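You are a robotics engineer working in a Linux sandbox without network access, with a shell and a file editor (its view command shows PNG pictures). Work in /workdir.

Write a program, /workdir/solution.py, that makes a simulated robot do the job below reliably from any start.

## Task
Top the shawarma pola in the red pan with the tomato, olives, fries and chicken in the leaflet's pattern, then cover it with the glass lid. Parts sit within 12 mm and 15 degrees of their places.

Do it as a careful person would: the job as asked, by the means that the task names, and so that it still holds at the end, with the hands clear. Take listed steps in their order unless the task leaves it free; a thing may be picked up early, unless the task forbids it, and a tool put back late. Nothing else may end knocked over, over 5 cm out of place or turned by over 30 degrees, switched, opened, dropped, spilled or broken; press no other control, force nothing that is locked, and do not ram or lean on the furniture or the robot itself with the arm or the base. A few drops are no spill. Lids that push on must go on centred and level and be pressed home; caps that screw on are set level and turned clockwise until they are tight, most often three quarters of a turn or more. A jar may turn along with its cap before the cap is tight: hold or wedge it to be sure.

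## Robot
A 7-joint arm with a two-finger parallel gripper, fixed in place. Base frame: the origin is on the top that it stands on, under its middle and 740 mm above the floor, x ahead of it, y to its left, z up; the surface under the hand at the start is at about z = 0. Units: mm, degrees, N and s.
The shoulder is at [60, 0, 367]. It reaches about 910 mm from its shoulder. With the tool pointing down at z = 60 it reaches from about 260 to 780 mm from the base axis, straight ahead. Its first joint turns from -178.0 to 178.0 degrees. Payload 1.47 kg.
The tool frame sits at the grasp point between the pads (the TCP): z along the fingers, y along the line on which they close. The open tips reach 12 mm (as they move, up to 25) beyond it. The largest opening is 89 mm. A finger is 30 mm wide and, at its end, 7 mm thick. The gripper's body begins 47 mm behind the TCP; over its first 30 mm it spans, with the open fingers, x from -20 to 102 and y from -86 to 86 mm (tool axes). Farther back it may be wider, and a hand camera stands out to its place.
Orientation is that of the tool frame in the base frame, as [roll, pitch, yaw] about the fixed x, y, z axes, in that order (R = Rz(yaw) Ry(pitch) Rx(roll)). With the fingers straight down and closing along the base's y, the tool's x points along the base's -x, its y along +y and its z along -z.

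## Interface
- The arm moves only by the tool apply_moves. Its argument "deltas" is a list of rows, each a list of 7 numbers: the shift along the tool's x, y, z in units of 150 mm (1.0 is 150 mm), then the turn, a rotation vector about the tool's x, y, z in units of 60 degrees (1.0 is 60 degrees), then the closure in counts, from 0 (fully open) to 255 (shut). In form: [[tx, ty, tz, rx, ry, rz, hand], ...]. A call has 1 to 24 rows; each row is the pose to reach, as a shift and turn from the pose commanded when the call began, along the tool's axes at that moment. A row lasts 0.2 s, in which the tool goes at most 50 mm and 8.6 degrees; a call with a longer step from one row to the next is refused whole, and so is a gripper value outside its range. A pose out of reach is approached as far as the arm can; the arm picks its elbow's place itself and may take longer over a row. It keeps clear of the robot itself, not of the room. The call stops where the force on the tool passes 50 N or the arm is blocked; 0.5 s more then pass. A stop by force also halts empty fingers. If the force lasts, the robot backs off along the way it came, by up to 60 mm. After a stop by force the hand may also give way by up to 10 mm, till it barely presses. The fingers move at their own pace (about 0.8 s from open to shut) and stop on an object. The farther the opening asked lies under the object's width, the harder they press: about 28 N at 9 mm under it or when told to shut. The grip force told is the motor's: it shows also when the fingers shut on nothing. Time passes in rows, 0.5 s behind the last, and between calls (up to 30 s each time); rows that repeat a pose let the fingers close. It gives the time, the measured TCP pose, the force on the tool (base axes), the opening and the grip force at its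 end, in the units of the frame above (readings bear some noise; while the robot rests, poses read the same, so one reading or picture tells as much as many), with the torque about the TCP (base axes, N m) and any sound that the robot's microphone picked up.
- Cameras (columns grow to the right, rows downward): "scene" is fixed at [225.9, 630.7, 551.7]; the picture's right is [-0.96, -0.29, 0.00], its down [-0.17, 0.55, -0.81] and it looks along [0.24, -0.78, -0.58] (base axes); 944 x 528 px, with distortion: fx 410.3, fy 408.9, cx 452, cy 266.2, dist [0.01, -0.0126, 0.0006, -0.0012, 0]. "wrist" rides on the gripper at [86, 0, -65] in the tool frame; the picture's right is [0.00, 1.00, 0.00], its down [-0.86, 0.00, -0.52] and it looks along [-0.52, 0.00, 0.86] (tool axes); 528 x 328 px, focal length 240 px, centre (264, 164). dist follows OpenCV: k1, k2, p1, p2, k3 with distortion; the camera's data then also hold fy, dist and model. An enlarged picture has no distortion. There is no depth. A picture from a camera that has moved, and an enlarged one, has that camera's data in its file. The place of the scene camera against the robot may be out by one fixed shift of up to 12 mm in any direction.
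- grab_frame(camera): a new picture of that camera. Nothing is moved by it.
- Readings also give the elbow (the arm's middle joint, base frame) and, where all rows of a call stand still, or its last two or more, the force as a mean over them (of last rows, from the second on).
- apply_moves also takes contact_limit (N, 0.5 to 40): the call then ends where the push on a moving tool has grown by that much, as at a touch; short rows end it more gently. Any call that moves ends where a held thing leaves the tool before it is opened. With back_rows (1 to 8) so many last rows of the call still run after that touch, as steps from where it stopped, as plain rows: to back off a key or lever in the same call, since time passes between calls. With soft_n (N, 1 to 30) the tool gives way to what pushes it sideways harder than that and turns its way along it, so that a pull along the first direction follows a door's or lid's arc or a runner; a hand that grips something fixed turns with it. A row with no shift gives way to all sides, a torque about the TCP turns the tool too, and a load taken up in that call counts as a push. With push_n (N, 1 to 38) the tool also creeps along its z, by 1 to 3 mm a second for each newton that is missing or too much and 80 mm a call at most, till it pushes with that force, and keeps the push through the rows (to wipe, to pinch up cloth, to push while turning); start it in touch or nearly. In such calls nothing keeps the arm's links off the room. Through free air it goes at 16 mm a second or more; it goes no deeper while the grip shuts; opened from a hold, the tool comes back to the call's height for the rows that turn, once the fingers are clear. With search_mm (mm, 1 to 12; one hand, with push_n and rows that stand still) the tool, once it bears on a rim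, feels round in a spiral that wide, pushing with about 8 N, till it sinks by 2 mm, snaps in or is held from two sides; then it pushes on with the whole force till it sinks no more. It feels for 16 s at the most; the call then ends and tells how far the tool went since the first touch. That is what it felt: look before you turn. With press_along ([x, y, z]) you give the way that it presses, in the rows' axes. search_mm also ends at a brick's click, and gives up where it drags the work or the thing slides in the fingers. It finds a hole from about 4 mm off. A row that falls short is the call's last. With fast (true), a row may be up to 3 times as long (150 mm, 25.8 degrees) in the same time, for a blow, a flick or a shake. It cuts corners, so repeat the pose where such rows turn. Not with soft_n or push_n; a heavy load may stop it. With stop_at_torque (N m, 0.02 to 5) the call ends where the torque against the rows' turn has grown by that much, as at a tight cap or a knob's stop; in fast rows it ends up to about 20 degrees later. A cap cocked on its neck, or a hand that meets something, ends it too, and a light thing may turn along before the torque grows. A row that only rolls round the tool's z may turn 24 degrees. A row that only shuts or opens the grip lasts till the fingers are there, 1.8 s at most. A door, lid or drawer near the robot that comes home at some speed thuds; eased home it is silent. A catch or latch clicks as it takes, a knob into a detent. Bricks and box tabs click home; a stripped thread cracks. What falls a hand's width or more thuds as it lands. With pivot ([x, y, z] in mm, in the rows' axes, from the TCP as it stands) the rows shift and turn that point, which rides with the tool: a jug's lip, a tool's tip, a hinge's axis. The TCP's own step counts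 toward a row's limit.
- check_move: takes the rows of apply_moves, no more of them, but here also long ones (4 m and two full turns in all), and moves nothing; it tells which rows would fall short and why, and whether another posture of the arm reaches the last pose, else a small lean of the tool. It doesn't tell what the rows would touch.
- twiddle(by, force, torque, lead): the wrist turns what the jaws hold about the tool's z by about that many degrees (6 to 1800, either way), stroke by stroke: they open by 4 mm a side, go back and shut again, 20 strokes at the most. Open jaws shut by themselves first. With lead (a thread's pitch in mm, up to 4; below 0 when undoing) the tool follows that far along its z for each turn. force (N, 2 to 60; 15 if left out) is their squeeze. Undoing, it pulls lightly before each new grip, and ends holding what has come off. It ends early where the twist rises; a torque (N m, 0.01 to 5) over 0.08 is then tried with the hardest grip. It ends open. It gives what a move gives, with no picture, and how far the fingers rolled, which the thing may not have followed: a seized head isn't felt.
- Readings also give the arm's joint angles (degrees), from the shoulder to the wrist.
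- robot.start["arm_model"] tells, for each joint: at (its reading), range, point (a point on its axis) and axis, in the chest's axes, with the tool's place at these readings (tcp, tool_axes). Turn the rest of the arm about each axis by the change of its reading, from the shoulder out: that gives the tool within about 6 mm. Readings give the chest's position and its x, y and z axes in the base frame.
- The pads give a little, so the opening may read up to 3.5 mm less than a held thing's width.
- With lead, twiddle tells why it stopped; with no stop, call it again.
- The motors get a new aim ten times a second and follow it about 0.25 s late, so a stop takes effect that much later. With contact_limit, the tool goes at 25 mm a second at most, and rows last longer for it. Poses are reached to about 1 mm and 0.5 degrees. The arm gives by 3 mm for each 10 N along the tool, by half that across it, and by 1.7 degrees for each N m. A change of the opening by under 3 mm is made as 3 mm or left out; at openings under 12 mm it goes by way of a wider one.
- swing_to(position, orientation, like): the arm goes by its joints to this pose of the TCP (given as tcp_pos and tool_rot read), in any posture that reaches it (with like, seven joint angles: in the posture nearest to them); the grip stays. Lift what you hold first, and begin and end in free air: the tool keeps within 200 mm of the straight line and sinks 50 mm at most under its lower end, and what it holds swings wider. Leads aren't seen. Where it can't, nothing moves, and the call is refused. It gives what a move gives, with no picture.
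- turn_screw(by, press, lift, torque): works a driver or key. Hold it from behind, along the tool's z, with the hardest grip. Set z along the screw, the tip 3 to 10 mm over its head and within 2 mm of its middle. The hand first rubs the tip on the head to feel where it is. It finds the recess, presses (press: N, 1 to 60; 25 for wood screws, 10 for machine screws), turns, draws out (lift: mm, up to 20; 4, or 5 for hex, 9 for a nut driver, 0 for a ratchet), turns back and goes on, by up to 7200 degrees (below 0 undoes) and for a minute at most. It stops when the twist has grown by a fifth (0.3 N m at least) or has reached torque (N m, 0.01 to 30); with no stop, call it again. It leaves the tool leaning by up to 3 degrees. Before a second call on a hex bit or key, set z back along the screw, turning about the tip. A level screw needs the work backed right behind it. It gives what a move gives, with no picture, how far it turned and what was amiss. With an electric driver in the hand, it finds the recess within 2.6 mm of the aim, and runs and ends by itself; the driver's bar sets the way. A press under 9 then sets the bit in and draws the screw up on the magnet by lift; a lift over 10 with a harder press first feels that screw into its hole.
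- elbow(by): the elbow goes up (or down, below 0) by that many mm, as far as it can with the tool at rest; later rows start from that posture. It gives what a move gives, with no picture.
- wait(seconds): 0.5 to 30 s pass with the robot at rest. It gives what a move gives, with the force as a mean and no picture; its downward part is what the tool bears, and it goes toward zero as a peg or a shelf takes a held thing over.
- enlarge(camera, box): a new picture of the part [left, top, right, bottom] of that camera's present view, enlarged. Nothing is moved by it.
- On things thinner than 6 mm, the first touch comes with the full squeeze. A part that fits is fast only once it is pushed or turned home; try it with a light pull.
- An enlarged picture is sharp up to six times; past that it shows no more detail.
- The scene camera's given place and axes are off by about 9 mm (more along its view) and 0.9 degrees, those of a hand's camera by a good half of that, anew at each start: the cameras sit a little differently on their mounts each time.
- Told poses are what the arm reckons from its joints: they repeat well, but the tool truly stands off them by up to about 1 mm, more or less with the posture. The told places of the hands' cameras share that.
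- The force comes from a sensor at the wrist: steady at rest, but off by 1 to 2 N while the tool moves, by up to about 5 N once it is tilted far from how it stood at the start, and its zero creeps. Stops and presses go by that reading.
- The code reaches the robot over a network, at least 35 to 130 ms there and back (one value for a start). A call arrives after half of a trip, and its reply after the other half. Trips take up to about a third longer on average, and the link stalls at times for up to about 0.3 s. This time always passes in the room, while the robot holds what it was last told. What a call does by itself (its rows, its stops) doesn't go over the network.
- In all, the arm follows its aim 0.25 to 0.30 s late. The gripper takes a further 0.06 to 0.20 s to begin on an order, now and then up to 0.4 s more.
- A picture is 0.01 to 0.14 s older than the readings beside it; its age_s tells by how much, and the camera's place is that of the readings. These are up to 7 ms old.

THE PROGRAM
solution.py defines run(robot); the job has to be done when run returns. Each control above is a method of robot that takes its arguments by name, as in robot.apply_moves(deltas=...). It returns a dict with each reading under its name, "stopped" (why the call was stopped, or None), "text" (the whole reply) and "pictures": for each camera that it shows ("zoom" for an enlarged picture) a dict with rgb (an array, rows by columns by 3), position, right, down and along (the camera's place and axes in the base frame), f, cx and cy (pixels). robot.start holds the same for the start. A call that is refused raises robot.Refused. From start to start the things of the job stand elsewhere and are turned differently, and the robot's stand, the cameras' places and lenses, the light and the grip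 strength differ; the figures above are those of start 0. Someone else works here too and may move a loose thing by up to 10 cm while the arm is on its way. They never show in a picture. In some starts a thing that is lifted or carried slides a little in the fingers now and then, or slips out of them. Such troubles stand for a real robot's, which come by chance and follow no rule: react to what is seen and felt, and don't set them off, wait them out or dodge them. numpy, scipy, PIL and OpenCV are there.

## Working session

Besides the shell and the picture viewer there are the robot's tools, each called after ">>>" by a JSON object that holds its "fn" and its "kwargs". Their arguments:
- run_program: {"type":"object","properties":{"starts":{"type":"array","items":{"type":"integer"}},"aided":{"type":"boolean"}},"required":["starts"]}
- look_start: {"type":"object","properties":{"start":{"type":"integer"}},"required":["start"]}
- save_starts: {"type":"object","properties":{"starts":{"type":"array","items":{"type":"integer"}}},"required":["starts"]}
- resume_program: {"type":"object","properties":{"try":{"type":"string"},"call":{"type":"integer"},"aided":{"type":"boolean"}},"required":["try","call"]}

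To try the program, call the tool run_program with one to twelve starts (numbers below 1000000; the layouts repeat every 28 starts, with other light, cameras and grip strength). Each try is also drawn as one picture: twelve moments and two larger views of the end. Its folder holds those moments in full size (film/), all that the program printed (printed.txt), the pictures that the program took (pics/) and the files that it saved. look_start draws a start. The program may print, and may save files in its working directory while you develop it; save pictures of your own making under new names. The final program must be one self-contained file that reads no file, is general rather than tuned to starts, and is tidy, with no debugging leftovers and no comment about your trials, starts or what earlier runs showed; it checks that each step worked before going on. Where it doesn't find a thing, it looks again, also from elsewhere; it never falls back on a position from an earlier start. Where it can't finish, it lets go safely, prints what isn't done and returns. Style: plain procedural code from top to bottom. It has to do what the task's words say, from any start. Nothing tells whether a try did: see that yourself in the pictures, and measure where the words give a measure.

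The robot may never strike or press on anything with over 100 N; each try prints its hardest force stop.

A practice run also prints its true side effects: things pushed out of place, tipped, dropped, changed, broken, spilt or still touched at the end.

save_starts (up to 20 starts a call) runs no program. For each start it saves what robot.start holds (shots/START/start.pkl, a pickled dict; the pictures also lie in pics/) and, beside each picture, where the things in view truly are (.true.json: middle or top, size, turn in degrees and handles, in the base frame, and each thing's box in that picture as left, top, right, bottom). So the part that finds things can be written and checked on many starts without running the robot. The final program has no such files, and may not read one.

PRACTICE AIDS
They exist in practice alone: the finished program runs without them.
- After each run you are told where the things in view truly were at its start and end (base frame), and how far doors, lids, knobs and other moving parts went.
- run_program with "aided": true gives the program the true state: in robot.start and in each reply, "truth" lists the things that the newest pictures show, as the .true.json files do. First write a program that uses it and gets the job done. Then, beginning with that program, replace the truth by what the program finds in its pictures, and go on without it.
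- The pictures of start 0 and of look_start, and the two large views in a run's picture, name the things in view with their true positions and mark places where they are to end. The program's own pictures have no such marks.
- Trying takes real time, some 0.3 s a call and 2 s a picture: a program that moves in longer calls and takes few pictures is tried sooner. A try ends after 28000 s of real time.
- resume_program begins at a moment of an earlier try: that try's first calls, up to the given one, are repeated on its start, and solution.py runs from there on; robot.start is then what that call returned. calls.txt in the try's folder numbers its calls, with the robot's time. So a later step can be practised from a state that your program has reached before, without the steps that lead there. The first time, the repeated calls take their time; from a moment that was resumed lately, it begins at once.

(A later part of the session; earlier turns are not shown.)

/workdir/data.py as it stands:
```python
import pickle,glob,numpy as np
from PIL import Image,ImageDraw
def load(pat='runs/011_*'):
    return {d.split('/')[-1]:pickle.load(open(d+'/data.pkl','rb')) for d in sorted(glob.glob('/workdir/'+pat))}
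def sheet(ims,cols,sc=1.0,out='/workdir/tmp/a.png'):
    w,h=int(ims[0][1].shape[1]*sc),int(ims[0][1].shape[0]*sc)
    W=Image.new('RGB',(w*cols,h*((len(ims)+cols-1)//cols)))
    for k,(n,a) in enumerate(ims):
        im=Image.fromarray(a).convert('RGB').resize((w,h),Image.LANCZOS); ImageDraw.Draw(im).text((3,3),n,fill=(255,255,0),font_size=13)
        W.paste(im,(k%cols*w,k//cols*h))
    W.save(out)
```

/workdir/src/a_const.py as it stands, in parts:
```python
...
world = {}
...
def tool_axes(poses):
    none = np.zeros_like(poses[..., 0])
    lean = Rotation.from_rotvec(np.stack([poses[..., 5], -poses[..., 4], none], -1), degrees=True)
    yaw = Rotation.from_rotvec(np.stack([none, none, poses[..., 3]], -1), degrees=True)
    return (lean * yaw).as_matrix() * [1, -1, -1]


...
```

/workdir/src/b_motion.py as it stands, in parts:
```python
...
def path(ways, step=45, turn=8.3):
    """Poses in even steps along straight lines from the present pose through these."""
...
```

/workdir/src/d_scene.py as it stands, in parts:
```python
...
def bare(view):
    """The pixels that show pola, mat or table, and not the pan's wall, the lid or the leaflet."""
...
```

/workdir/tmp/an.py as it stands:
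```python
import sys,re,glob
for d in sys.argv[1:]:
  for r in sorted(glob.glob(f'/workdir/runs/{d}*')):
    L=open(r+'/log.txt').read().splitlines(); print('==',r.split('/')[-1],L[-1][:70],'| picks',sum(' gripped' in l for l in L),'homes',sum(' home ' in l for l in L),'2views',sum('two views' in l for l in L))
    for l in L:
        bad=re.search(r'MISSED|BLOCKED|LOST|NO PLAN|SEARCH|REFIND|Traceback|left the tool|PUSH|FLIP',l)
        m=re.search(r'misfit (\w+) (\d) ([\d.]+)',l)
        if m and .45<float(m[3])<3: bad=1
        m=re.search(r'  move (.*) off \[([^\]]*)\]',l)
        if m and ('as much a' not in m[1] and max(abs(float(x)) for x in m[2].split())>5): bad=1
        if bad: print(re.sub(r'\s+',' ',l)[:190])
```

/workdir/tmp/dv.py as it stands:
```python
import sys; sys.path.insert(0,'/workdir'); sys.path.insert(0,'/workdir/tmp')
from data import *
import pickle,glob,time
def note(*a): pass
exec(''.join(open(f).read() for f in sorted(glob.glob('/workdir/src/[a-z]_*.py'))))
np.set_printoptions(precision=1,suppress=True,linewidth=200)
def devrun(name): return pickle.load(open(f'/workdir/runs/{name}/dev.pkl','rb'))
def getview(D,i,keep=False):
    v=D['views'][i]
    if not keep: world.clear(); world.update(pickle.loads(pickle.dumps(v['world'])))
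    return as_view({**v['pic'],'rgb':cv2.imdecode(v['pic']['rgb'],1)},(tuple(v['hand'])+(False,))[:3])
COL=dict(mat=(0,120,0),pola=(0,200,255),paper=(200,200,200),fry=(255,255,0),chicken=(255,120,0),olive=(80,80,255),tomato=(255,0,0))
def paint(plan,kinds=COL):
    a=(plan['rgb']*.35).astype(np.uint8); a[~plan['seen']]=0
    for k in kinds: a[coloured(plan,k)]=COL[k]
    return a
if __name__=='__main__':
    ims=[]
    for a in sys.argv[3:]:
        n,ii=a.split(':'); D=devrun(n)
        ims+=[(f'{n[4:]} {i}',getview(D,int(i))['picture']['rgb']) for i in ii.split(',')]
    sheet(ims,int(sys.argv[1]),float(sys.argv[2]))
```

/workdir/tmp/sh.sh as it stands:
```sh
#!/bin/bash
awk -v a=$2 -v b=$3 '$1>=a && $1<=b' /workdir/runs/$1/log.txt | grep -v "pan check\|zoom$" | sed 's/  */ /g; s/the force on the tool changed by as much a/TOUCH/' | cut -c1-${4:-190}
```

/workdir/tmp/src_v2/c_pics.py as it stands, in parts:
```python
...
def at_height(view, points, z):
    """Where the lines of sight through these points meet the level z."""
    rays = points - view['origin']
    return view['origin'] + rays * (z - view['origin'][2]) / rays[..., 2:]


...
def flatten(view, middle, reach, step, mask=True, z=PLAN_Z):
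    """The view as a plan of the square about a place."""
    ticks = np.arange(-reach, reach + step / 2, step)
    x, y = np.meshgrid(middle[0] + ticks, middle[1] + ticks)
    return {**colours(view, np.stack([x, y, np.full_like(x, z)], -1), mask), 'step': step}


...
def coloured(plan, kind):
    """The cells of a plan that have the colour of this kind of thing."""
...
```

```bash
cd /workdir
awk 'NR%8==1' tmp/mon.txt | head -14; pkill -f "sleep 60"; python3 tmp/an.py 020 | cut -c1-150
```

```text
06:13:30 344 3639 1 0.44 0.39 0.29 1/125 4981
06:21:31 1297 2686 41 0.49 0.38 0.31 3/176 5149
06:29:31 1372 2612 41 0.49 0.39 0.31 3/178 5224
06:37:31 1395 2589 41 0.22 0.32 0.32 2/177 5298
06:45:32 1422 2562 41 0.14 0.23 0.27 2/177 5372
06:53:32 1352 2632 37 0.09 0.16 0.23 1/171 5456
07:01:32 1416 2568 37 0.34 0.26 0.23 2/171 5528
07:09:32 882 3102 17 0.20 0.22 0.23 2/147 5649
07:17:33 498 3485 6 0.03 0.09 0.16 2/133 5741
== 020_start28  647.9 c525 real 3312.36 cpu 69.75 | picks 23 homes 7 2views 0
 56.8 c45 MISSED
 95.3 c82 move stopped in row 3: the held thing left the tool; the commande to [577.8 -87.6 56.9 -29.5 0. 0. ] off [-0.1 0.9 14.7 -0.1 -0.1 0.3] F [-0
 95.3 c82 BLOCKED
 96.3 c83 LOST [577.2 -86.1 108.1 -29.6 -0.1 0.3]
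 640.2 c515 move stopped in row 17: the force on the tool changed by as much to [543.4 -42.2 109.1 -7.8 39.6 -5.4] off [-0.2 0.1 14.6 0.3 0.4 0.1] F [
== 020_start30  462.2 c338 real 1933.28 cpu 35.88 | picks 15 homes 5 2views 2
 41.4 c25 move stopped in row 1: the held thing left the tool; the commande to [ 711.1 -115.2 35.3 -14.9 -0.3 0.1] off [-0.5 0.2 0.3 0. 0. 0. ] F [-0.
 77.7 c53 BLOCKED
 291.9 c216 move stopped in row 5: the held thing left the tool; the commande to [ 334.2 -187.2 108. -0.1 -0.2 0. ] off [-0.7 -0.4 -1.5 0. 0.1 -0.1] F
 291.9 c216 LOST [ 333.5 -187.6 106.5 -0.1 -0.1 -0.1]
 424.9 c315 REFIND PAN [ -2.8 -4.2 2.4 0. -0.2 0.7 608.8 -19.6] 85.5
 436.0 c321 REFIND PAN [ -2.5 -4.4 2.8 -0.1 -0.2 0.7 608.2 -19.4] 85.5
 443.3 c324 BLOCKED
 450.0 c328 BLOCKED
 453.4 c332 BLOCKED
== 020_start32  599.2 c468 real 2994.15 cpu 49.73 | picks 21 homes 8 2views 0
 113.0 c87 MISSED
 197.1 c149 SEARCH olive
 591.4 c458 move stopped in row 16: the force on the tool changed by as much to [544.1 -42.5 109.1 -5.7 39.8 -4. ] off [ 0.1 0.1 15.9 0. -0.3 0.1] F [
== 020_start33  902.2 c681 real 4088.56 cpu 181.12 | picks 21 homes 11 2views 8
 76.1 c63 misfit olive 2 2.56
 86.2 c68 MISSED
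 94.4 c75 misfit olive 2 2.54
 117.4 c80 MISSED
 177.8 c117 MISSED
 412.9 c272 MISSED
 435.3 c284 MISSED
 457.5 c296 MISSED
 485.2 c314 MISSED
 532.1 c348 misfit olive 2 0.47
 532.1 c348 SEARCH olive
 560.9 c376 misfit olive 2 0.53
 560.9 c376 SEARCH olive
 582.4 c404 misfit olive 2 0.5
 582.4 c404 SEARCH olive
 594.0 c420 SEARCH olive
 625.9 c450 misfit olive 2 0.52
 625.9 c450 SEARCH olive
 650.0 c478 SEARCH olive
 674.6 c506 misfit olive 2 0.52
== 020_start37  642.0 c508 real 3430.62 cpu 52.05 | picks 22 homes 9 2views 1
 307.1 c230 move stopped in row 8: the held thing left the tool; the commande to [ 553.6 -125.1 108. -90. 0. 0. ] off [-145. -7.2 -1. 53.1 -0.3 -0. ] 
 307.1 c230 LOST [ 408.6 -132.3 107. -36.9 -0.3 -0. ]
 628.4 c498 move stopped in row 16: the force on the tool changed by as much to [544.4 -44.7 109.1 -5.2 39.8 -3.6] off [ 0.4 0.9 14. -0.3 -0. -0.2] F 
== 020_start46  672.3 c594 real 3718.87 cpu 67.77 | picks 18 homes 6 2views 1
 481.2 c382 SEARCH chicken
 550.8 c461 SEARCH chicken
 609.9 c528 SEARCH chicken
== 020_start47  626.3 c496 real 3261.1 cpu 69.8 | picks 23 homes 6 2views 2
 230.1 c177 MISSED
 365.2 c282 LOST [322.8 -95.4 108.5 2.7 0.2 0.2]
 593.3 c469 move stopped in row 8: the held thing left the tool; the commande to [615.1 -41.4 149.1 -2. 40. -1.4] off [242.1 12.5 0.8 -0.2 0.1 0. ] F 
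 593.3 c469 LID LOST
 617.6 c486 move stopped in row 15: the force on the tool changed by as much to [542.8 -45.7 109.1 -1.9 40. -1.3] off [ 0. -0.4 14.9 0. -0. -0.1] F [0
== 020_start49  607.5 c447 real 3092.72 cpu 45.62 | picks 20 homes 7 2views 2
 593.0 c437 move stopped in row 16: the force on the tool changed by as much to [544.9 -53.9 109.1 -1.1 40. -0.8] off [ 0. 0.4 14.6 0.1 -0.1 -0. ] F [
== 020_start51  604.1 c481 real 3085.39 cpu 44.73 | picks 20 homes 6 2views 0
 53.0 c35 REFIND PAN [ 1. -1.7 1.2 0.8 -0. 0.3 593.9 -23. ] 89.0
 63.8 c41 REFIND PAN [ 1.2 -1.6 1.2 0.8 -0.1 0.3 593.9 -23. ] 89.0
 591.1 c471 move stopped in row 16: the force on the tool changed by as much to [586.2 -20.7 109.1 -4.7 39.9 -3.3] off [-0.2 -0.1 14.5 -0.1 0.2 0. ] F
== 020_start55  628.5 c484 real 3101.86 cpu 56.5 | picks 22 homes 8 2views 3
 150.5 c117 misfit olive 2 0.84
 385.6 c292 MISSED
 620.3 c474 move stopped in row 17: the force on the tool changed by as much to [542.9 -44.6 109.1 -5.2 39.8 -3.6] off [ 0.4 -0. 14.6 0.1 0.3 0.2] F [
```

```bash
cd /workdir; awk '$1>=400' runs/020_start30/log.txt | sed 's/  */ /g; s/the force on the tool changed by as much a/TOUCH/' | cut -c1-210; ls runs/020_start30 runs/020_start30/film
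```

```text
 [ 699.8, -321.8]]), 'lid': array([871.7, -44.5, 10. ]), 'missed': [], 'mat': {'middle': array([553.7, -92.5]), 'yaw': 0.0, 'half': array([432.2, 171. ]), 'top': 10, 'rounding': 0}, 'pan': array([552.9, -94.9])
 410.1 c305 gripped 11.9 15.8
 417.0 c309 view 82 [ 468.7 -145.9 109.2 29.8 0. 0.1] 
 417.0 c309 pan check 47 9.51
 419.1 c310 move to [ 551.2 -104.8 197.8 80. 0.9 4.9] off [ 0.6 3.1 -1.5 0. -0.3 0.1] F [-0.6, -0.1, -0.2] J [-23.5, 16.7, 10.6, 119.0, 2.7, 45.2, -95.3]
 419.1 c311 view 83 [ 551.8 -101.7 196.3 80. 0.6 5. ] 
 422.0 c313 view 84 [530.3 -95.4 180.9 0.2 10.2 -0.1] 
 424.9 c315 view 85 [ 555.6 -114.6 257.8 -79.8 0.6 -5.1] 
 424.9 c315 REFIND PAN [ -2.8 -4.2 2.4 0. -0.2 0.7 608.8 -19.6] 85.5
 430.0 c317 view 86 [607.7 -30.1 199.3 79.7 1. 5.2] 
 433.0 c319 view 87 [585. -19.3 180.2 0.4 10.3 -0.2] 
 436.0 c321 view 88 [613.2 -39.2 257.6 -80.2 0.6 -4.9] 
 436.0 c321 REFIND PAN [ -2.5 -4.4 2.8 -0.1 -0.2 0.7 608.2 -19.4] 85.5
 443.3 c324 move stopped in row 3: TOUCH to [520.6 -61.2 60.1 25.5 0. 0. ] off [-1.1 -0.2 19.7 -0.1 0.1 0. ] F [-0.6, -0.3, -0.5] J [-10.5, 26.1, 2.6, 129.7, -2.6, 24.2, -31.2]
 443.3 c324 lowered 19.7 11.6 15.9
 443.3 c324 BLOCKED
 450.0 c328 move stopped in row 1: TOUCH to [ 434.5 -177.4 40.1 -120. 0. 0. ] off [ 4.6 1.2 64.9 0.3 0.2 -0.2] F [0.8, 0.7, 0.6] J [3.8, 18.4, -26.4, 139.6, 19.3, 24.8, 80.7]
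 450.0 c328 lowered 64.9 11.9 15.9
 450.0 c328 BLOCKED
 453.4 c332 move stopped in row 1: TOUCH to [ 434.5 -177.4 40.1 -120. 0. 0. ] off [ 0.9 -0.2 62.4 0. 0.1 -0. ] F [-0.5, -0.1, -0.5] J [3.6, 18.6, -26.4, 139.8, 19.8, 24.6, 80.2]
 453.4 c332 lowered 62.4 11.6 15.9
 453.4 c332 BLOCKED
 456.4 c334 move stopped in row 7: TOUCH to [ 434.5 -177.4 34.9 -120. 0.1 -0. ] off [-0.2 0.2 62.4 0. 0. 0. ] F [-0.7, 0.1, -0.4] J [3.1, 19.3, -25.8, 139.9, 20.8, 23.8, 79.4]
 462.2 c338 home [ -6. -9. -1. 139. -0. 50. -6.]
 462.2 c338 real 1933.28 cpu 35.88
runs/020_start30:
calls.txt
dev.pkl
film
film.png
log.txt
pics
printed.txt
solution.py

runs/020_start30/film:
00_0s.png
01_25s.png
02_50s.png
03_78s.png
04_102s.png
05_130s.png
06_154s.png
07_195s.png
08_242s.png
09_303s.png
10_379s.png
11_463s.png
```

View /workdir/runs/020_start30/film.png

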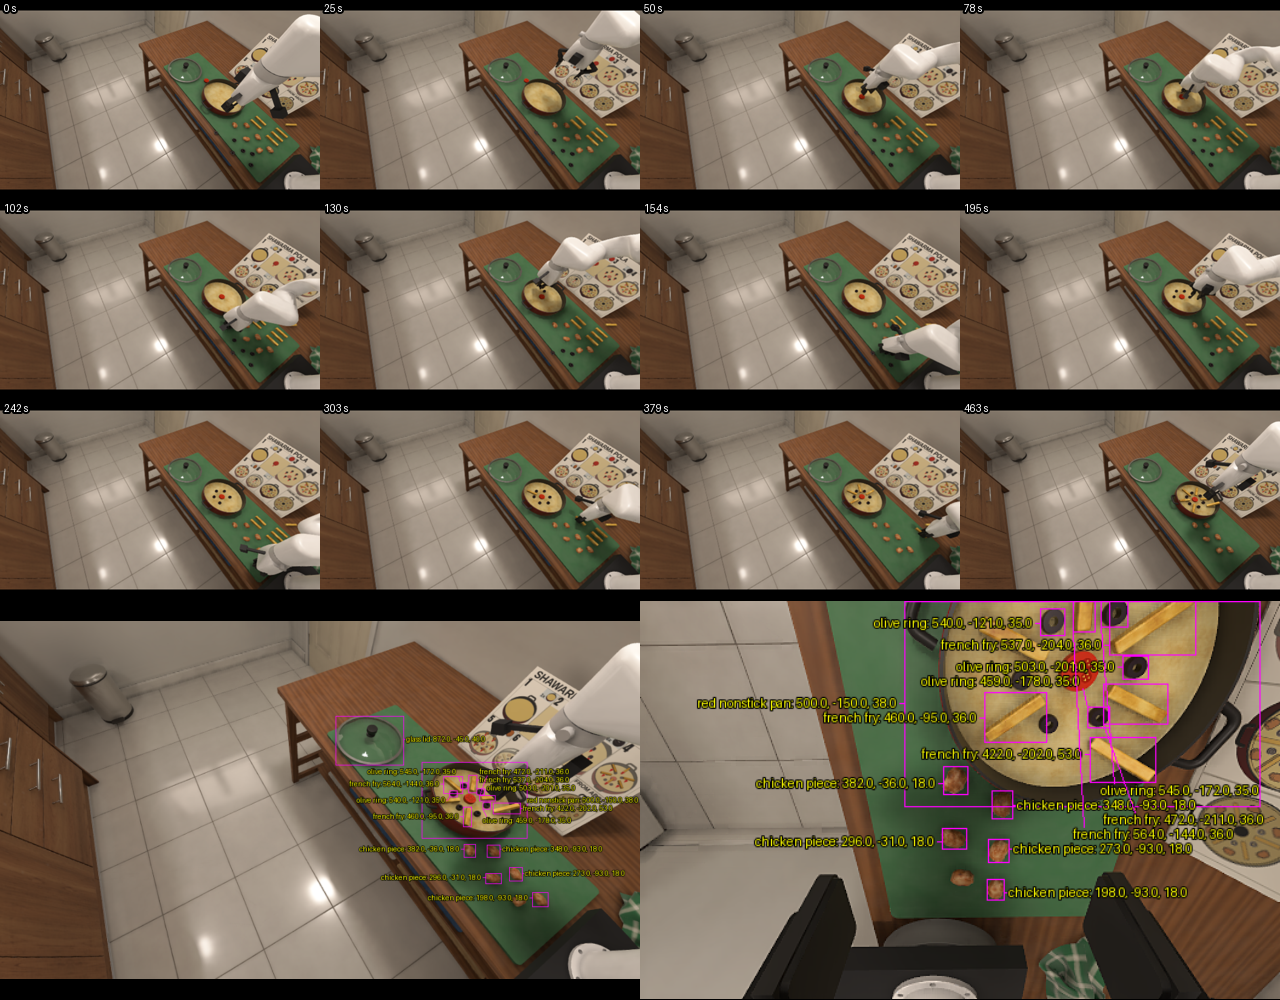

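```bash
cd /workdir; python3 - <<'EOF'
import sys; sys.path.insert(0,'/workdir/tmp')
from dv import *
D=devrun('020_start30')
for i in range(76,len(D['views'])):
    x=D['views'][i]; print(i,x['t'],[(t['centre'],t['yaw']) for t in x['truth'] if 'pan' in t['name']])
for m in D['moves'][-22:]: print(round(m[0],1),m[1]+m[2],m[4],m[5])
EOF
python3 tmp/dv.py 3 0.8 020_start30:82,85,88
```

```text
76 370.3 [([553.0, -95.0, 38.0], 180.0)]
77 384.4 [([553.0, -95.0, 38.0], 180.0)]
78 391.0 [([553.0, -95.0, 38.0], 180.0)]
79 391.0 [([553.0, -95.0, 38.0], 180.0)]
80 398.1 [([553.0, -95.0, 38.0], 180.0)]
81 398.1 [([553.0, -95.0, 38.0], 180.0)]
82 417.0 [([604.0, -25.0, 38.0], 176.0)]
83 419.1 [([608.0, -20.0, 38.0], 176.0)]
84 422.0 [([608.0, -20.0, 38.0], 176.0)]
85 424.9 [([608.0, -20.0, 38.0], 176.0)]
86 430.0 [([608.0, -20.0, 38.0], 176.0)]
87 433.0 [([608.0, -20.0, 38.0], 176.0)]
88 436.0 [([608.0, -20.0, 38.0], 176.0)]
410.1 [ 235.3 -308.2   28.3 -120.     5.9   -3.8] [-0.7, 0.0, 0.2] 11.9
411.7 [ 232.5 -306.8  107.5 -120.1    5.9   -3.8] [-0.8, -0.1, -0.4] 11.6
417.0 [ 468.7 -145.9  109.2   29.8    0.     0.1] [-3.0, -3.6, 1.0] 11.9
419.1 [ 551.8 -101.7  196.3   80.     0.6    5. ] [-0.6, -0.1, -0.2] 11.9
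422.0 [530.3 -95.4 180.9   0.2  10.2  -0.1] [-0.4, 0.2, -0.3] 11.9
424.9 [ 555.6 -114.6  257.8  -79.8    0.6   -5.1] [-0.5, 0.0, -0.3] 11.9
430.0 [607.7 -30.1 199.3  79.7   1.    5.2] [-0.5, -0.1, -0.4] 11.9
433.0 [585.  -19.3 180.2   0.4  10.3  -0.2] [-0.9, -0.4, -0.6] 11.9
436.0 [613.2 -39.2 257.6 -80.2   0.6  -4.9] [-0.3, -0.1, -0.4] 11.9
441.2 [520.8 -60.9 107.9  25.5   0.2  -0. ] [-0.4, 0.4, 0.0] 11.9
443.3 [519.5 -61.4  79.8  25.4   0.1   0. ] [-0.6, -0.3, -0.5] 11.6
444.3 [520.2 -60.9 108.4  25.5  -0.1   0.2] [-0.9, 0.6, -0.3] 11.6
448.7 [ 436.9 -176.6  109.8 -119.5    0.1   -0.3] [2.7, 2.1, 1.8] 12.2
450.0 [ 439.1 -176.2  105.  -119.7    0.2   -0.2] [0.8, 0.7, 0.6] 11.9
451.0 [ 438.  -175.7  124.  -119.7    0.1   -0.2] [-0.3, 0.0, -0.3] 11.9
452.1 [ 435.7 -177.7  108.5 -119.7    0.2   -0.3] [-0.3, 0.9, 1.7] 11.6
453.4 [ 435.4 -177.6  102.5 -120.     0.1   -0. ] [-0.5, -0.1, -0.5] 11.6
454.4 [ 434.5 -177.4  122.4 -120.     0.1   -0. ] [-0.5, 0.1, -0.6] 11.6
456.4 [ 434.3 -177.2   97.3 -120.     0.1   -0. ] [-0.7, 0.1, -0.4] 11.6
457.6 [ 434.4 -177.2   97.3 -120.     0.1   -0. ] [-0.7, 0.1, -0.3] 24.1
458.6 [ 434.9 -177.4  118.  -119.9    0.2   -0.1] [-0.7, -0.1, -0.5] 24.1
462.2 [451.  -45.  259.8   0.   -0.1  -0.1] [-0.7, 0.2, -0.2] 88.7
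```

View /workdir/tmp/a.png

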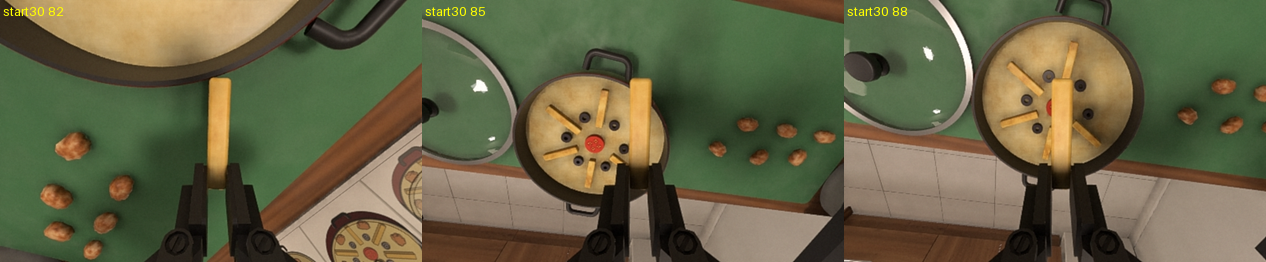

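```bash
cd /workdir; tmp/sh.sh 020_start30 384 418 220;  tmp/sh.sh 020_start30 25 100 220; python3 - <<'EOF'
import sys; sys.path.insert(0,'/workdir/tmp')
from dv import *
D=devrun('020_start30')
for i in range(80,89):
    x=D['views'][i]; w=x['hand'][0]; print(i,[((np.array(t['centre'])-w[:3])@tool_axes(w),t['yaw'],t['tilt']) for t in x['truth'] if 'fry' in t['name'] and t['centre'][2]>45])
EOF
```

```text
 384.4 c288 view 77 [490.8 -58.3 107.2 -30.1 0.1 -0.1] 
 387.5 c289 lowered 0.5 11.6 16.8
 391.0 c294 view 78 [451.1 -35.7 132.3 -29.9 -0.2 -0.2] 
 391.0 c295 examine fry [494.9 -61.9 36. ] 150.0 tilt 0.0 share 0.85
 391.0 c295 truth err [ 0.9 -0.9 0. ] yaw 150.0 err 0.0 tilt 0
 391.0 c295 misfit fry 1 0.11
 393.1 c297 home [ -5. -10. -1. 139. -1. 50. -6.]
 398.1 c300 view 80 [ 173.8 -332.3 106.9 0.1 -0. 0.4] 
 398.1 c301 examine fry [ 222.8 -334.3 6. ] 60.0 tilt 0.0 share 0.8
 398.1 c301 truth err [ 1.8 -0.3 0. ] yaw -121.0 err 1.0 tilt 0
 398.1 c301 misfit fry 2 28.35
 398.1 c302 plan 29.8 grasp [ 234.9 -307.8 28.5 -120. 6.1 -3.5] 23 drop [ 468.9 -143.4 60.1 30. 0. 0. ]
 410.1 c305 gripped 11.9 15.8
 417.0 c309 view 82 [ 468.7 -145.9 109.2 29.8 0. 0.1] 
 28.3 c17 view 6 [ 306.7 -54.5 180.5 -150. -13. -7.4] 
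 28.3 c17 survey {'camera error': array([-2.5, -4.9, 2.6, -0.1, -0.2, 0.7]), 'white': array([4.8, 4.7, 4.6], dtype=float32), 'leaflet': array([[ 267.3, -325.6],
 28.3 c17 map tom[713, -115, 15]0.60 oli[288, 76, 20]0.29 fry[221, -334, 6]0.84 fry[223, -230, 16]0.84 fry[224, -187, 16]0.81 fry[224, -145, 16]0.81 oli[228, 1, 15]0.60 oli[322, 29, 15]0.66 oli[262, 31, 15]0.60 oli[199, 
 31.8 c20 view 7 [ 737.8 -72. 112.4 -120.1 -0.2 0.1] 
 31.8 c21 examine tomato [ 710.6 -115.1 15. ] 0.0 tilt 0.0 share 0.82
 31.8 c21 misfit tomato 0 13.25
 31.8 c22 plan 4.4 grasp [ 710.6 -115.1 34.8 -15. 0. 0. ] 45 drop [552.9 -94.9 55.5 -15. 0. 0. ]
 41.4 c25 move stopped in row 1: the held thing left the tool; the commande to [ 711.1 -115.2 35.3 -14.9 -0.3 0.1] off [-0.5 0.2 0.3 0. 0. 0. ] F [-0.1, 0.0, -0.1] J [-23.2, 63.9, 19.9, 70.7, -23.6, 49.7, 16.6]
 41.4 c25 gripped 33.3 7.0
 44.5 c29 view 9 [553.6 -95.2 108.8 -15. 0.2 -0.1] 
 47.8 c30 lowered 0.3 30.9 2.7
 51.6 c35 view 10 [503.8 -95.4 131.6 -0. -0.2 0.3] 
 51.6 c36 examine tomato [555.3 -95.1 35. ] 0.0 tilt 0.0 share 0.85
 51.6 c36 misfit tomato 0 0.2
 54.0 c39 view 12 [341.6 74.7 111.7 -0.1 0.3 -0.2] 
 54.0 c40 examine olive [401.2 83.6 5. ] 0.0 tilt 0.0 share 0.85
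 59.4 c43 view 14 [430.3 67.9 107.7 149.9 8.3 -4.8] 
 59.4 c44 two views [401.4 84.1 15.2] 77.5 tilt 37.8 [ 0.5 -0.4 0.8] share 0.8
 59.4 c44 truth err [0.4 0.1 5.2] yaw -51.0 err -51.5 tilt 37
 59.4 c44 misfit olive 3 23.65
 59.4 c45 plan 23.8 grasp [402.6 87.3 38.9 124.7 -17.1 12.5] 30 drop [ 571.9 -126. 58.4 116.2 4.4 -9. ]
 70.5 c48 gripped 17.3 21.2
 74.8 c52 view 16 [ 571.4 -121.5 107.6 116.4 4.4 -9.2] 
 77.7 c53 move stopped in row 5: TOUCH to [ 571.9 -126. 58.4 116.2 4.4 -9. ] off [-0.5 0.9 6.9 0.1 0.2 0.3] F [0.1, 0.1, 0.1] J [-39.9, 39.0, 26.9, 116.8, -51.8, 30.0, -89.6]
 77.7 c53 lowered 6.9 17.3 20.7
 77.7 c53 BLOCKED
 85.5 c57 move stopped in row 6: TOUCH to [394. 29.7 38.4 116.2 4.4 -9. ] off [ 0. 1.8 6.9 -0.1 0.2 0.2] F [-0.2, 0.1, 1.1] J [-27.9, 23.7, 26.8, 148.9, -77.2, 19.4, -44.1]
 85.5 c57 lowered 6.9 17.3 21.0
 90.9 c62 view 17 [ 598.2 -174.7 164.9 119.9 -0.2 0.1] 
 93.2 c65 view 18 [425. -25.2 111.3 119.9 -0.1 -0.2] 
 93.2 c66 examine olive [402.2 8.4 15. ] 0.0 tilt 0.0 share 0.79
 93.2 c66 truth err [-0.8 0.4 0. ] yaw -71.0 err 71.0 tilt 0
 93.2 c66 misfit olive 3 19.07
 93.2 c67 plan 5.1 grasp [402.2 8.4 36.2 90. 0. 0. ] 30 drop [ 577.9 -138.2 56.9 90. 0. 0. ]
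80 []
81 []
82 [(array([28.3,  1.4, 33.2]), 28.0, 21)]
83 [(array([27.6,  1.1, 32.8]), 78.0, 16)]
84 [(array([28.2,  0.7, 33.4]), -1.0, 11)]
85 [(array([27.8,  0.9, 33.4]), -81.0, 16)]
86 [(array([28.8,  0.6, 33.1]), 78.0, 16)]
87 [(array([28.6, -0.2, 32.8]), -1.0, 11)]
88 [(array([27.5,  0.2, 33.1]), -82.0, 16)]
```

```bash
cd /workdir; tmp/sh.sh 020_start33 28 200 170 | grep -v " view \| home \|survey"
```

```text
 29.1 c21 examine tomato [731.9 129.8 5. ] 0.0 tilt 0.0 share 0.84
 34.1 c25 two views [732.2 129. 14.3] 165.0 tilt 39.39 [0.1 0.6 0.8] share 0.91
 34.1 c25 misfit tomato 0 20.86
 34.1 c26 plan 16.5 grasp [732.8 136.6 34.1 66. -1.7 -21.1] 45 drop [551.5 -49.1 59. 67.4 3.8 9.2]
 43.1 c29 gripped 31.3 2.4
 51.1 c34 lowered 0.4 31.3 2.5
 54.7 c40 examine tomato [552.2 -46.9 35. ] 0.0 tilt 0.0 share 0.89
 54.7 c40 misfit tomato 0 0.12
 56.5 c44 examine olive [392.6 -46.5 15. ] 0.0 tilt 0.0 share 0.78
 56.5 c44 truth err [ 0.6 -0.5 0. ] yaw -98.0 err -82.0 tilt 0
 56.5 c44 misfit olive 4 17.52
 56.5 c45 plan 2.7 grasp [392.6 -46.5 36.2 0. 0. 0. ] 30 drop [602.9 -45.7 56.9 0. 0. 0. ]
 65.0 c48 gripped 17.7 17.0
 71.2 c53 lowered 0.4 17.7 16.8
 74.7 c59 examine olive [603.4 -46.6 35. ] 0.0 tilt 0.0 share 0.8
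 74.7 c59 truth err [ 0.4 -0.6 0. ] yaw -99.0 err -81.0 tilt 0
 74.7 c59 misfit olive 4 0.09
 76.1 c63 examine olive [533.2 -58.7 39.5] 120.0 tilt 90.0 share 0.68
 76.1 c63 truth err [-69.8 -12.7 4.5] yaw -99.0 err 39.0 tilt 0
 76.1 c63 misfit olive 2 2.56
 76.1 c64 plan 72.6 grasp [519.6 -66.6 59.2 30. 43.3 25. ] 30 drop [534.5 -77.6 59.9 60. -10. -17.3]
 85.1 c67 gripped 10.7 0.1
 86.2 c68 MISSED
 94.4 c75 examine olive [533.1 -58.9 39.5] 120.0 tilt 90.0 share 0.66
 94.4 c75 truth err [-69.9 -12.9 4.5] yaw -99.0 err 39.0 tilt 0
 94.4 c75 misfit olive 2 2.54
 94.4 c76 plan 95.2 grasp [525.3 -66.8 61.4 30. 39.8 31.1] 30 drop [391.7 75.1 39.2 40.6 -11.4 -9.8]
 116.2 c79 gripped 11.3 0.0
 117.4 c80 MISSED
 125.1 c87 examine olive [312.3 69.1 15. ] 0.0 tilt 0.0 share 0.82
 125.1 c87 truth err [-0.7 -0.9 0. ] yaw 0.0 err 0.0 tilt 0
 125.1 c87 misfit olive 3 25.76
 125.1 c88 plan 1.3 grasp [312.3 69.1 36.2 -30. 0. 0. ] 30 drop [577.9 -89. 56.9 -30. 0. 0. ]
 132.9 c91 gripped 18.0 19.0
 139.7 c96 lowered -0.3 18.0 19.0
 143.5 c102 examine olive [577.5 -89.9 35. ] 0.0 tilt 0.0 share 0.82
 143.5 c102 truth err [-0.5 -0.9 0. ] yaw 0.0 err 0.0 tilt 0
 143.5 c102 misfit olive 3 0.08
 145.9 c106 examine olive [658.5 146. 9.5] 60.0 tilt 90.0 share 0.04
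 145.9 c106 truth err [ 55.5 192. -25.5] yaw -99.0 err -21.0 tilt 0
 148.9 c110 examine olive [321.8 133.7 9.5] 6.0 tilt 90.0 share 0.69
 154.3 c114 two views [320.3 133. 9.5] 0.0 tilt 90.0 [-0. -1. 0.] share 0.57
 154.3 c114 truth err [-1.7 -1. 0.5] yaw 0.0 err 0.0 tilt 90
 154.3 c114 misfit olive 2 25.33
 154.3 c115 plan 73.1 grasp [323.2 122.3 31.4 90. -7. 50. ] 30 drop [382.4 80.3 39.2 81.1 -2.3 -14.8]
 177.8 c117 move stopped in row 6: TOUCH to [323.2 122.3 31.4 90. -7. 50. ] off [ 1.5 -8.6 8. 0.2 0.3 -0.2] F [-0.2, -0.5, 0.5] J [-5.2, 29.8, -0.3, 148.1, 75.4, 50.9, -1
 177.8 c117 MISSED
 182.7 c122 examine olive [212.5 69.5 15. ] 0.0 tilt 0.0 share 0.82
 182.7 c122 truth err [ -3.5 -50.5 0. ] yaw 167.0 err 13.0 tilt 0
 182.7 c122 misfit olive 5 31.03
 182.7 c123 short row 8, 9, 10 (row 8: joint 2, 7 at its end (1 is at the shoulder); short by 35.0 mm and 67.0 degrees; another 
 182.7 c124 short row 9, 10 (row 9: joint 7 at its end (1 is at the shoulder); short by 14.0 mm and 52.0 degrees; another postur
 182.7 c125 short row 4, 8, 9, 10 (row 4: the arm would meet the robot's body; short by 23.0 mm and 0.0 degrees; another posture
 182.7 c126 short row 8, 9, 10 (row 8: joint 7 at its end (1 is at the shoulder); short by 27.0 mm and 77.0 degrees; another pos
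 182.7 c127 short row 8, 9, 10 (row 8: joint 7 at its end (1 is at the shoulder); short by 26.0 mm and 76.0 degrees; another pos
 182.7 c128 short row 9, 10, 11 (row 9: joint 7 at its end (1 is at the shoulder); short by 23.0 mm and 70.0 degrees; another po
 182.7 c129 short row 9, 10, 11 (row 9: joint 7 at its end (1 is at the shoulder); short by 21.0 mm and 65.0 degrees; another po
 182.7 c130 short row 4, 8, 9, 10 (row 4: the arm would meet the robot's body; short by 20.0 mm and 0.0 degrees; another posture
 182.7 c131 short row 9, 10, 11 (row 9: joint 7 at its end (1 is at the shoulder); short by 25.0 mm and 74.0 degrees; another po
 182.7 c132 short row 8, 9, 10 (row 8: joint 2, 7 at its end (1 is at the shoulder); short by 40.0 mm and 75.0 degrees; another 
 182.7 c133 short row 4, 9, 10, 11 (row 4: the arm would meet the robot's body; short by 16.0 mm and 0.0 degrees; another postur
 182.7 c134 short row 5, 9, 10, 11 (row 5: the arm would meet the robot's body; short by 20.0 mm and 0.0 degrees; another postur
 182.7 c135 short row 9, 10 (row 9: joint 7 at its end (1 is at the shoulder); short by 13.0 mm and 52.0 degrees; another postur
 182.7 c136 short row 8, 9, 10 (row 8: joint 2, 7 at its end (1 is at the shoulder); short by 35.0 mm and 67.0 degrees; another 
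 182.7 c137 short row 5 (row 5: the arm would meet the robot's body; short by 29.0 mm and 0.0 degrees; another posture of the ar
 182.7 c138 plan 15.6 grasp [212.5 69.5 36.2 90. 0. 0. ] 30 drop [380. 65. 36.9 90. 0. 0. ]
```

```bash
cd /workdir; grep " view " runs/020_start33/log.txt | awk '$1>74 && $1<96' | cut -c1-100; tmp/sh.sh 020_start33 200 700 130 | grep -v " view \| home \|survey\|short row\|truth err\|lowered\|gripped" | awk '/plan|MISS|SEARCH|two views|olive/' | cut -c1-125 | head -90
```

```text
  74.7 c58   view 17 [553.7 -45.8 131.5  -0.2   0.1  -0. ] 
  74.7 c59   view 18 [553.7 -45.8 131.5  -0.2   0.1  -0. ] zoom
  76.1 c62   view 19 [483.  -59.3 132.1   0.2   0.1   0. ] 
  76.1 c63   view 20 [483.  -59.3 132.1   0.2   0.1   0. ] zoom
  94.4 c74   view 21 [483.6 -58.7 132.8   0.1   0.   -0.1] 
  94.4 c75   view 22 [483.6 -58.7 132.8   0.1   0.   -0.1] zoom
 224.5 c158 examine olive [378.7 65.4 15. ] 0.0 tilt 0.0 share 0.83
 224.5 c158 misfit olive 2 17.89
 224.5 c159 plan 149.8 grasp [373.9 64.1 36.2 15. 0. 0. ] 30 drop [ 541.9 -83.5 62.6 -149.7 -29.4 -9.1]
 272.1 c174 examine olive [214.4 119.4 15. ] 0.0 tilt 0.0 share 0.83
 272.1 c174 misfit olive 5 31.95
 272.1 c175 plan 9.2 grasp [214.4 119.4 36.2 -75. 0. 0. ] 30 drop [577.9 -2.4 56.9 -75. 0. 0. ]
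 291.6 c189 examine olive [577.1 -1.9 35. ] 0.0 tilt 0.0 share 0.78
 291.6 c189 misfit olive 5 0.08
 294.6 c193 examine olive [162.4 81.9 15. ] 0.0 tilt 0.0 share 0.83
 294.6 c193 misfit olive 2 33.62
 294.6 c194 plan 44.8 grasp [166.2 81.9 40. 0. -20. 0. ] 30 drop [381.4 65.8 41.6 30. -13. -7.5]
 327.1 c212 examine olive [380.4 65. 15. ] 0.0 tilt 0.0 share 0.81
 327.1 c212 misfit olive 2 17.77
 327.1 c213 plan 101.9 grasp [385.4 65. 36.2 0. 0. 0. ] 30 drop [539.8 -86.3 62.1 1.3 -19.8 -7.4]
 365.9 c227 examine olive [526. -89.7 35. ] 0.0 tilt 0.0 share 0.85
 365.9 c227 misfit olive 2 0.17
 367.2 c231 examine olive [525.6 -89.7 35. ] 0.0 tilt 0.0 share 0.83
 367.2 c231 misfit olive 1 4.13
 367.2 c232 plan 0.7 grasp [525.6 -89.7 56.2 0. 0. 0. ] 30 drop [502.9 -45.7 56.9 0. 0. 0. ]
 382.6 c246 examine olive [502.9 -45.8 35. ] 0.0 tilt 0.0 share 0.85
 382.6 c246 misfit olive 1 0.01
 384.2 c250 examine olive [317.7 -84.2 19.5] 90.0 tilt 90.0 share 0.04
 387.2 c254 examine olive [ 483.9 -142.1 39.5] 144.0 tilt 90.0 share 0.04
 390.4 c258 examine olive [ 481.7 -141.6 39.5] 144.0 tilt 90.0 share 0.04
 395.9 c265 examine olive [322.3 133. 9.5] 6.0 tilt 90.0 share 0.78
 401.1 c269 two views [321.2 133. 9.6] 5.0 tilt 85.02 [ 0.1 -1. 0.1] share 0.71
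 401.1 c269 misfit olive 2 25.27
 401.1 c270 plan 81.2 grasp [325.1 122.7 31.4 95.4 -11.7 49.1] 30 drop [535.5 -75.6 59.2 60.4 -7.4 -13. ]
 412.9 c272 MISSED
 416.3 c277 examine olive [322. 132.3 9.5] 6.0 tilt 90.0 share 0.68
 421.7 c281 two views [321.7 132.5 9.6] 10.0 tilt 83.21 [ 0.2 -1. 0.1] share 0.74
 421.7 c281 misfit olive 2 25.22
 421.7 c282 plan 100.9 grasp [324.1 125.9 32.6 86. -4.2 40.4] 30 drop [542.3 -94.3 59.2 -20.4 -14.1 5.2]
 435.3 c284 MISSED
 438.5 c289 examine olive [322.2 132.7 9.5] 6.0 tilt 90.0 share 0.68
 443.8 c293 two views [321.7 132.5 9.6] 5.0 tilt 83.21 [ 0.1 -1. 0.1] share 0.72
 443.8 c293 misfit olive 2 25.22
 443.8 c294 plan 96.2 grasp [319.9 121.7 31.4 96. 1.7 50.5] 30 drop [536.3 -76.1 59.2 57. -8.2 -12.6]
 457.5 c296 MISSED
 468.7 c303 examine olive [322.2 133.4 9.5] 0.0 tilt 90.0 share 0.74
 473.9 c307 two views [320.9 132.7 9.5] 5.0 tilt 90.0 [ 0.1 -1. 0. ] share 0.62
 473.9 c307 misfit olive 2 25.27
 473.9 c312 plan 121.3 grasp [318.6 126. 32.6 95. 3.5 40.5] 30 drop [536.4 -74.3 59.9 60.1 -10. -17.3]
 485.2 c314 MISSED
 497.9 c321 examine olive [322.1 133.6 9.5] 0.0 tilt 90.0 share 0.75
 503.2 c325 two views [321.2 132.8 9.5] 0.0 tilt 90.0 [-0. -1. 0.] share 0.59
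 503.2 c325 misfit olive 2 25.27
 503.2 c332 plan 132.7 grasp [318.3 130.7 33. 90. 7. 30. ] 30 drop [536.3 -74.4 59.9 60.1 -10. -17.3]
 532.1 c348 examine olive [530. -83.7 35. ] 0.0 tilt 0.0 share 0.8
 532.1 c348 misfit olive 2 0.47
 532.1 c348 SEARCH olive
 560.9 c376 examine olive [529.6 -82.8 35. ] 0.0 tilt 0.0 share 0.72
 560.9 c376 misfit olive 2 0.53
 560.9 c376 SEARCH olive
 582.4 c404 examine olive [529.4 -83.2 35. ] 0.0 tilt 0.0 share 0.72
 582.4 c404 misfit olive 2 0.5
 582.4 c404 SEARCH olive
 594.0 c420 examine olive [ 154. -102.7 19.5] 120.0 tilt 90.0 share 0.05
 594.0 c420 SEARCH olive
 625.9 c450 examine olive [529.2 -82.8 35. ] 0.0 tilt 0.0 share 0.72
 625.9 c450 misfit olive 2 0.52
 625.9 c450 SEARCH olive
 637.5 c466 examine olive [ 158. -106.4 19.5] 120.0 tilt 90.0 share 0.05
 642.0 c470 examine olive [184.5 -58.7 19.5] 114.0 tilt 90.0 share 0.29
 646.2 c474 two views [176.2 -77. 19.6] 130.0 tilt 85.73 [0.8 0.6 0.1] share 0.03
 650.0 c478 examine olive [237.3 -53.5 19.5] 54.0 tilt 90.0 share 0.05
 650.0 c478 SEARCH olive
 674.6 c506 examine olive [529.1 -82.9 35. ] 0.0 tilt 0.0 share 0.73
 674.6 c506 misfit olive 2 0.52
 676.7 c511 plan 7.1 grasp [332.3 -95.8 36.4 3. 0. 0. ] 23 drop [616.1 -9.2 57.1 30. 0. 0. ]
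```

```bash
cd /workdir; grep " view " runs/020_start33/log.txt | awk '$1>146 && $1<160' | cut -c1-100; grep -h "  move" runs/020_start33/log.txt | awk '$1>400 && $1<535' | sed 's/  */ /g; s/the force on the tool changed by as much a/TOUCH/' | cut -c1-200; tmp/sh.sh 019_start5 323 350 200 | grep -v view; cat > tmp/v4.py <<'EOF'
from dv import *
D=devrun('020_start33'); ims=[]
for i,c,R in ((19,(533,-59,35),50),(20,(533,-59,35),40),(34,(322,134,9),40),(36,(322,134,9),40)):
    v=getview(D,i); p=flatten(v,at_height(v,np.array(c,float),20),R,R/150,bare(v)); ims+=[(str(i),p['rgb'].astype(np.uint8)),('',paint(p,['tomato','olive']))]
    if i==20:
        m=coloured(p,'olive'); print(np.percentile(p['rgb'][m].max(-1),[10,50,90]),np.percentile(p['saturation'][m],[10,50,90]),np.percentile(p['hue'][m],[10,50,90]),np.median(p['rgb'].max(-1)))
sheet(ims,4,1)
EOF
python3 tmp/v4.py
```

```text
 148.9 c109   view 30 [279.2 156.5 107.9 -30.1   0.1   0. ] 
 148.9 c110   view 31 [279.2 156.5 107.9 -30.1   0.1   0. ] zoom
 154.3 c113   view 32 [338.4 105.6 111.8 120.1   5.   -8.8] 
 154.3 c114   view 33 [338.4 105.6 111.8 120.1   5.   -8.8] zoom
 412.9 c272 move stopped in row 6: TOUCH to [325.1 122.7 31.4 95.4 -11.7 49.1] off [ 2. -9.6 7.5 0.5 -0.2 0.2] F [0.3, 0.4, -0.1] J [-14.9, 31.3, 8.9, 145.6, 64.8, 47.7, -165.9]
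 435.3 c284 move stopped in row 6: TOUCH to [324.1 125.9 32.6 86. -4.2 40.4] off [-0.1 -6.9 8.3 -0. 0.1 0.2] F [-0.8, 0.2, 0.6] J [-19.1, 25.6, 21.0, 152.6, 77.6, 32.6, -162.3]
 457.5 c296 move stopped in row 6: TOUCH to [319.9 121.7 31.4 96. 1.7 50.5] off [-0.1 -9.5 7.9 -0.1 -0. -0.1] F [0.5, -0.2, 0.2] J [-64.1, 45.3, 49.5, 155.5, 58.7, 17.2, -175.1]
 485.2 c314 move stopped in row 6: TOUCH to [318.6 126. 32.6 95. 3.5 40.5] off [-0.5 -7.6 8.1 -0.3 -0. -0.1] F [0.3, -0.4, 0.3] J [-66.3, 50.2, 61.3, 158.8, 67.3, -2.7, -175.6]
 323.0 c310 examine olive [322.3 134.2 9.5] 0.0 tilt 90.0 share 0.78
 328.6 c314 truth err [-0.3 0.1 0.6] yaw 0.0 err 0.0 tilt 90
 328.6 c314 misfit olive 2 26.42
 328.6 c315 plan 67.9 grasp [321.7 126.2 29.2 90. 0. 50. ] 30 drop [567.7 -52.9 58.4 90. -0. -10. ]
 339.7 c318 gripped 17.5 13.7
 348.7 c323 lowered 0.9 17.5 13.5
[ 89.3 109.7 121.2] [0.4 0.4 0.5] [63.7 65.8 67.6] 227.0964
```

```bash
cd /workdir; sed -i 's/(34,(322,134,9),40),(36,(322,134,9),40)/(31,(322,134,9),40),(33,(322,134,9),40)/' tmp/v4.py; python3 tmp/v4.py; python3 - <<'EOF'
import sys; sys.path.insert(0,'/workdir/tmp')
from dv import *
for n in ('020_start33','019_start5'):
    D=devrun(n); getview(D,30); print(world['mat'],world['camera error'])
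EOF
```

```text
[ 89.3 109.7 121.2] [0.4 0.4 0.5] [63.7 65.8 67.6] 227.0964
{'middle': array([553.7, -45. ]), 'yaw': 0.0, 'half': array([429.7, 171. ]), 'top': 10, 'rounding': 0} [ 2.1  2.   6.4 -0.1  0.1  0.1]
{'middle': array([552.5, -42.5]), 'yaw': 90.0, 'half': array([173.5, 431. ]), 'top': 10, 'rounding': 0} [-4.5  3.2  4.  -0.4  0.4 -0.2]
```

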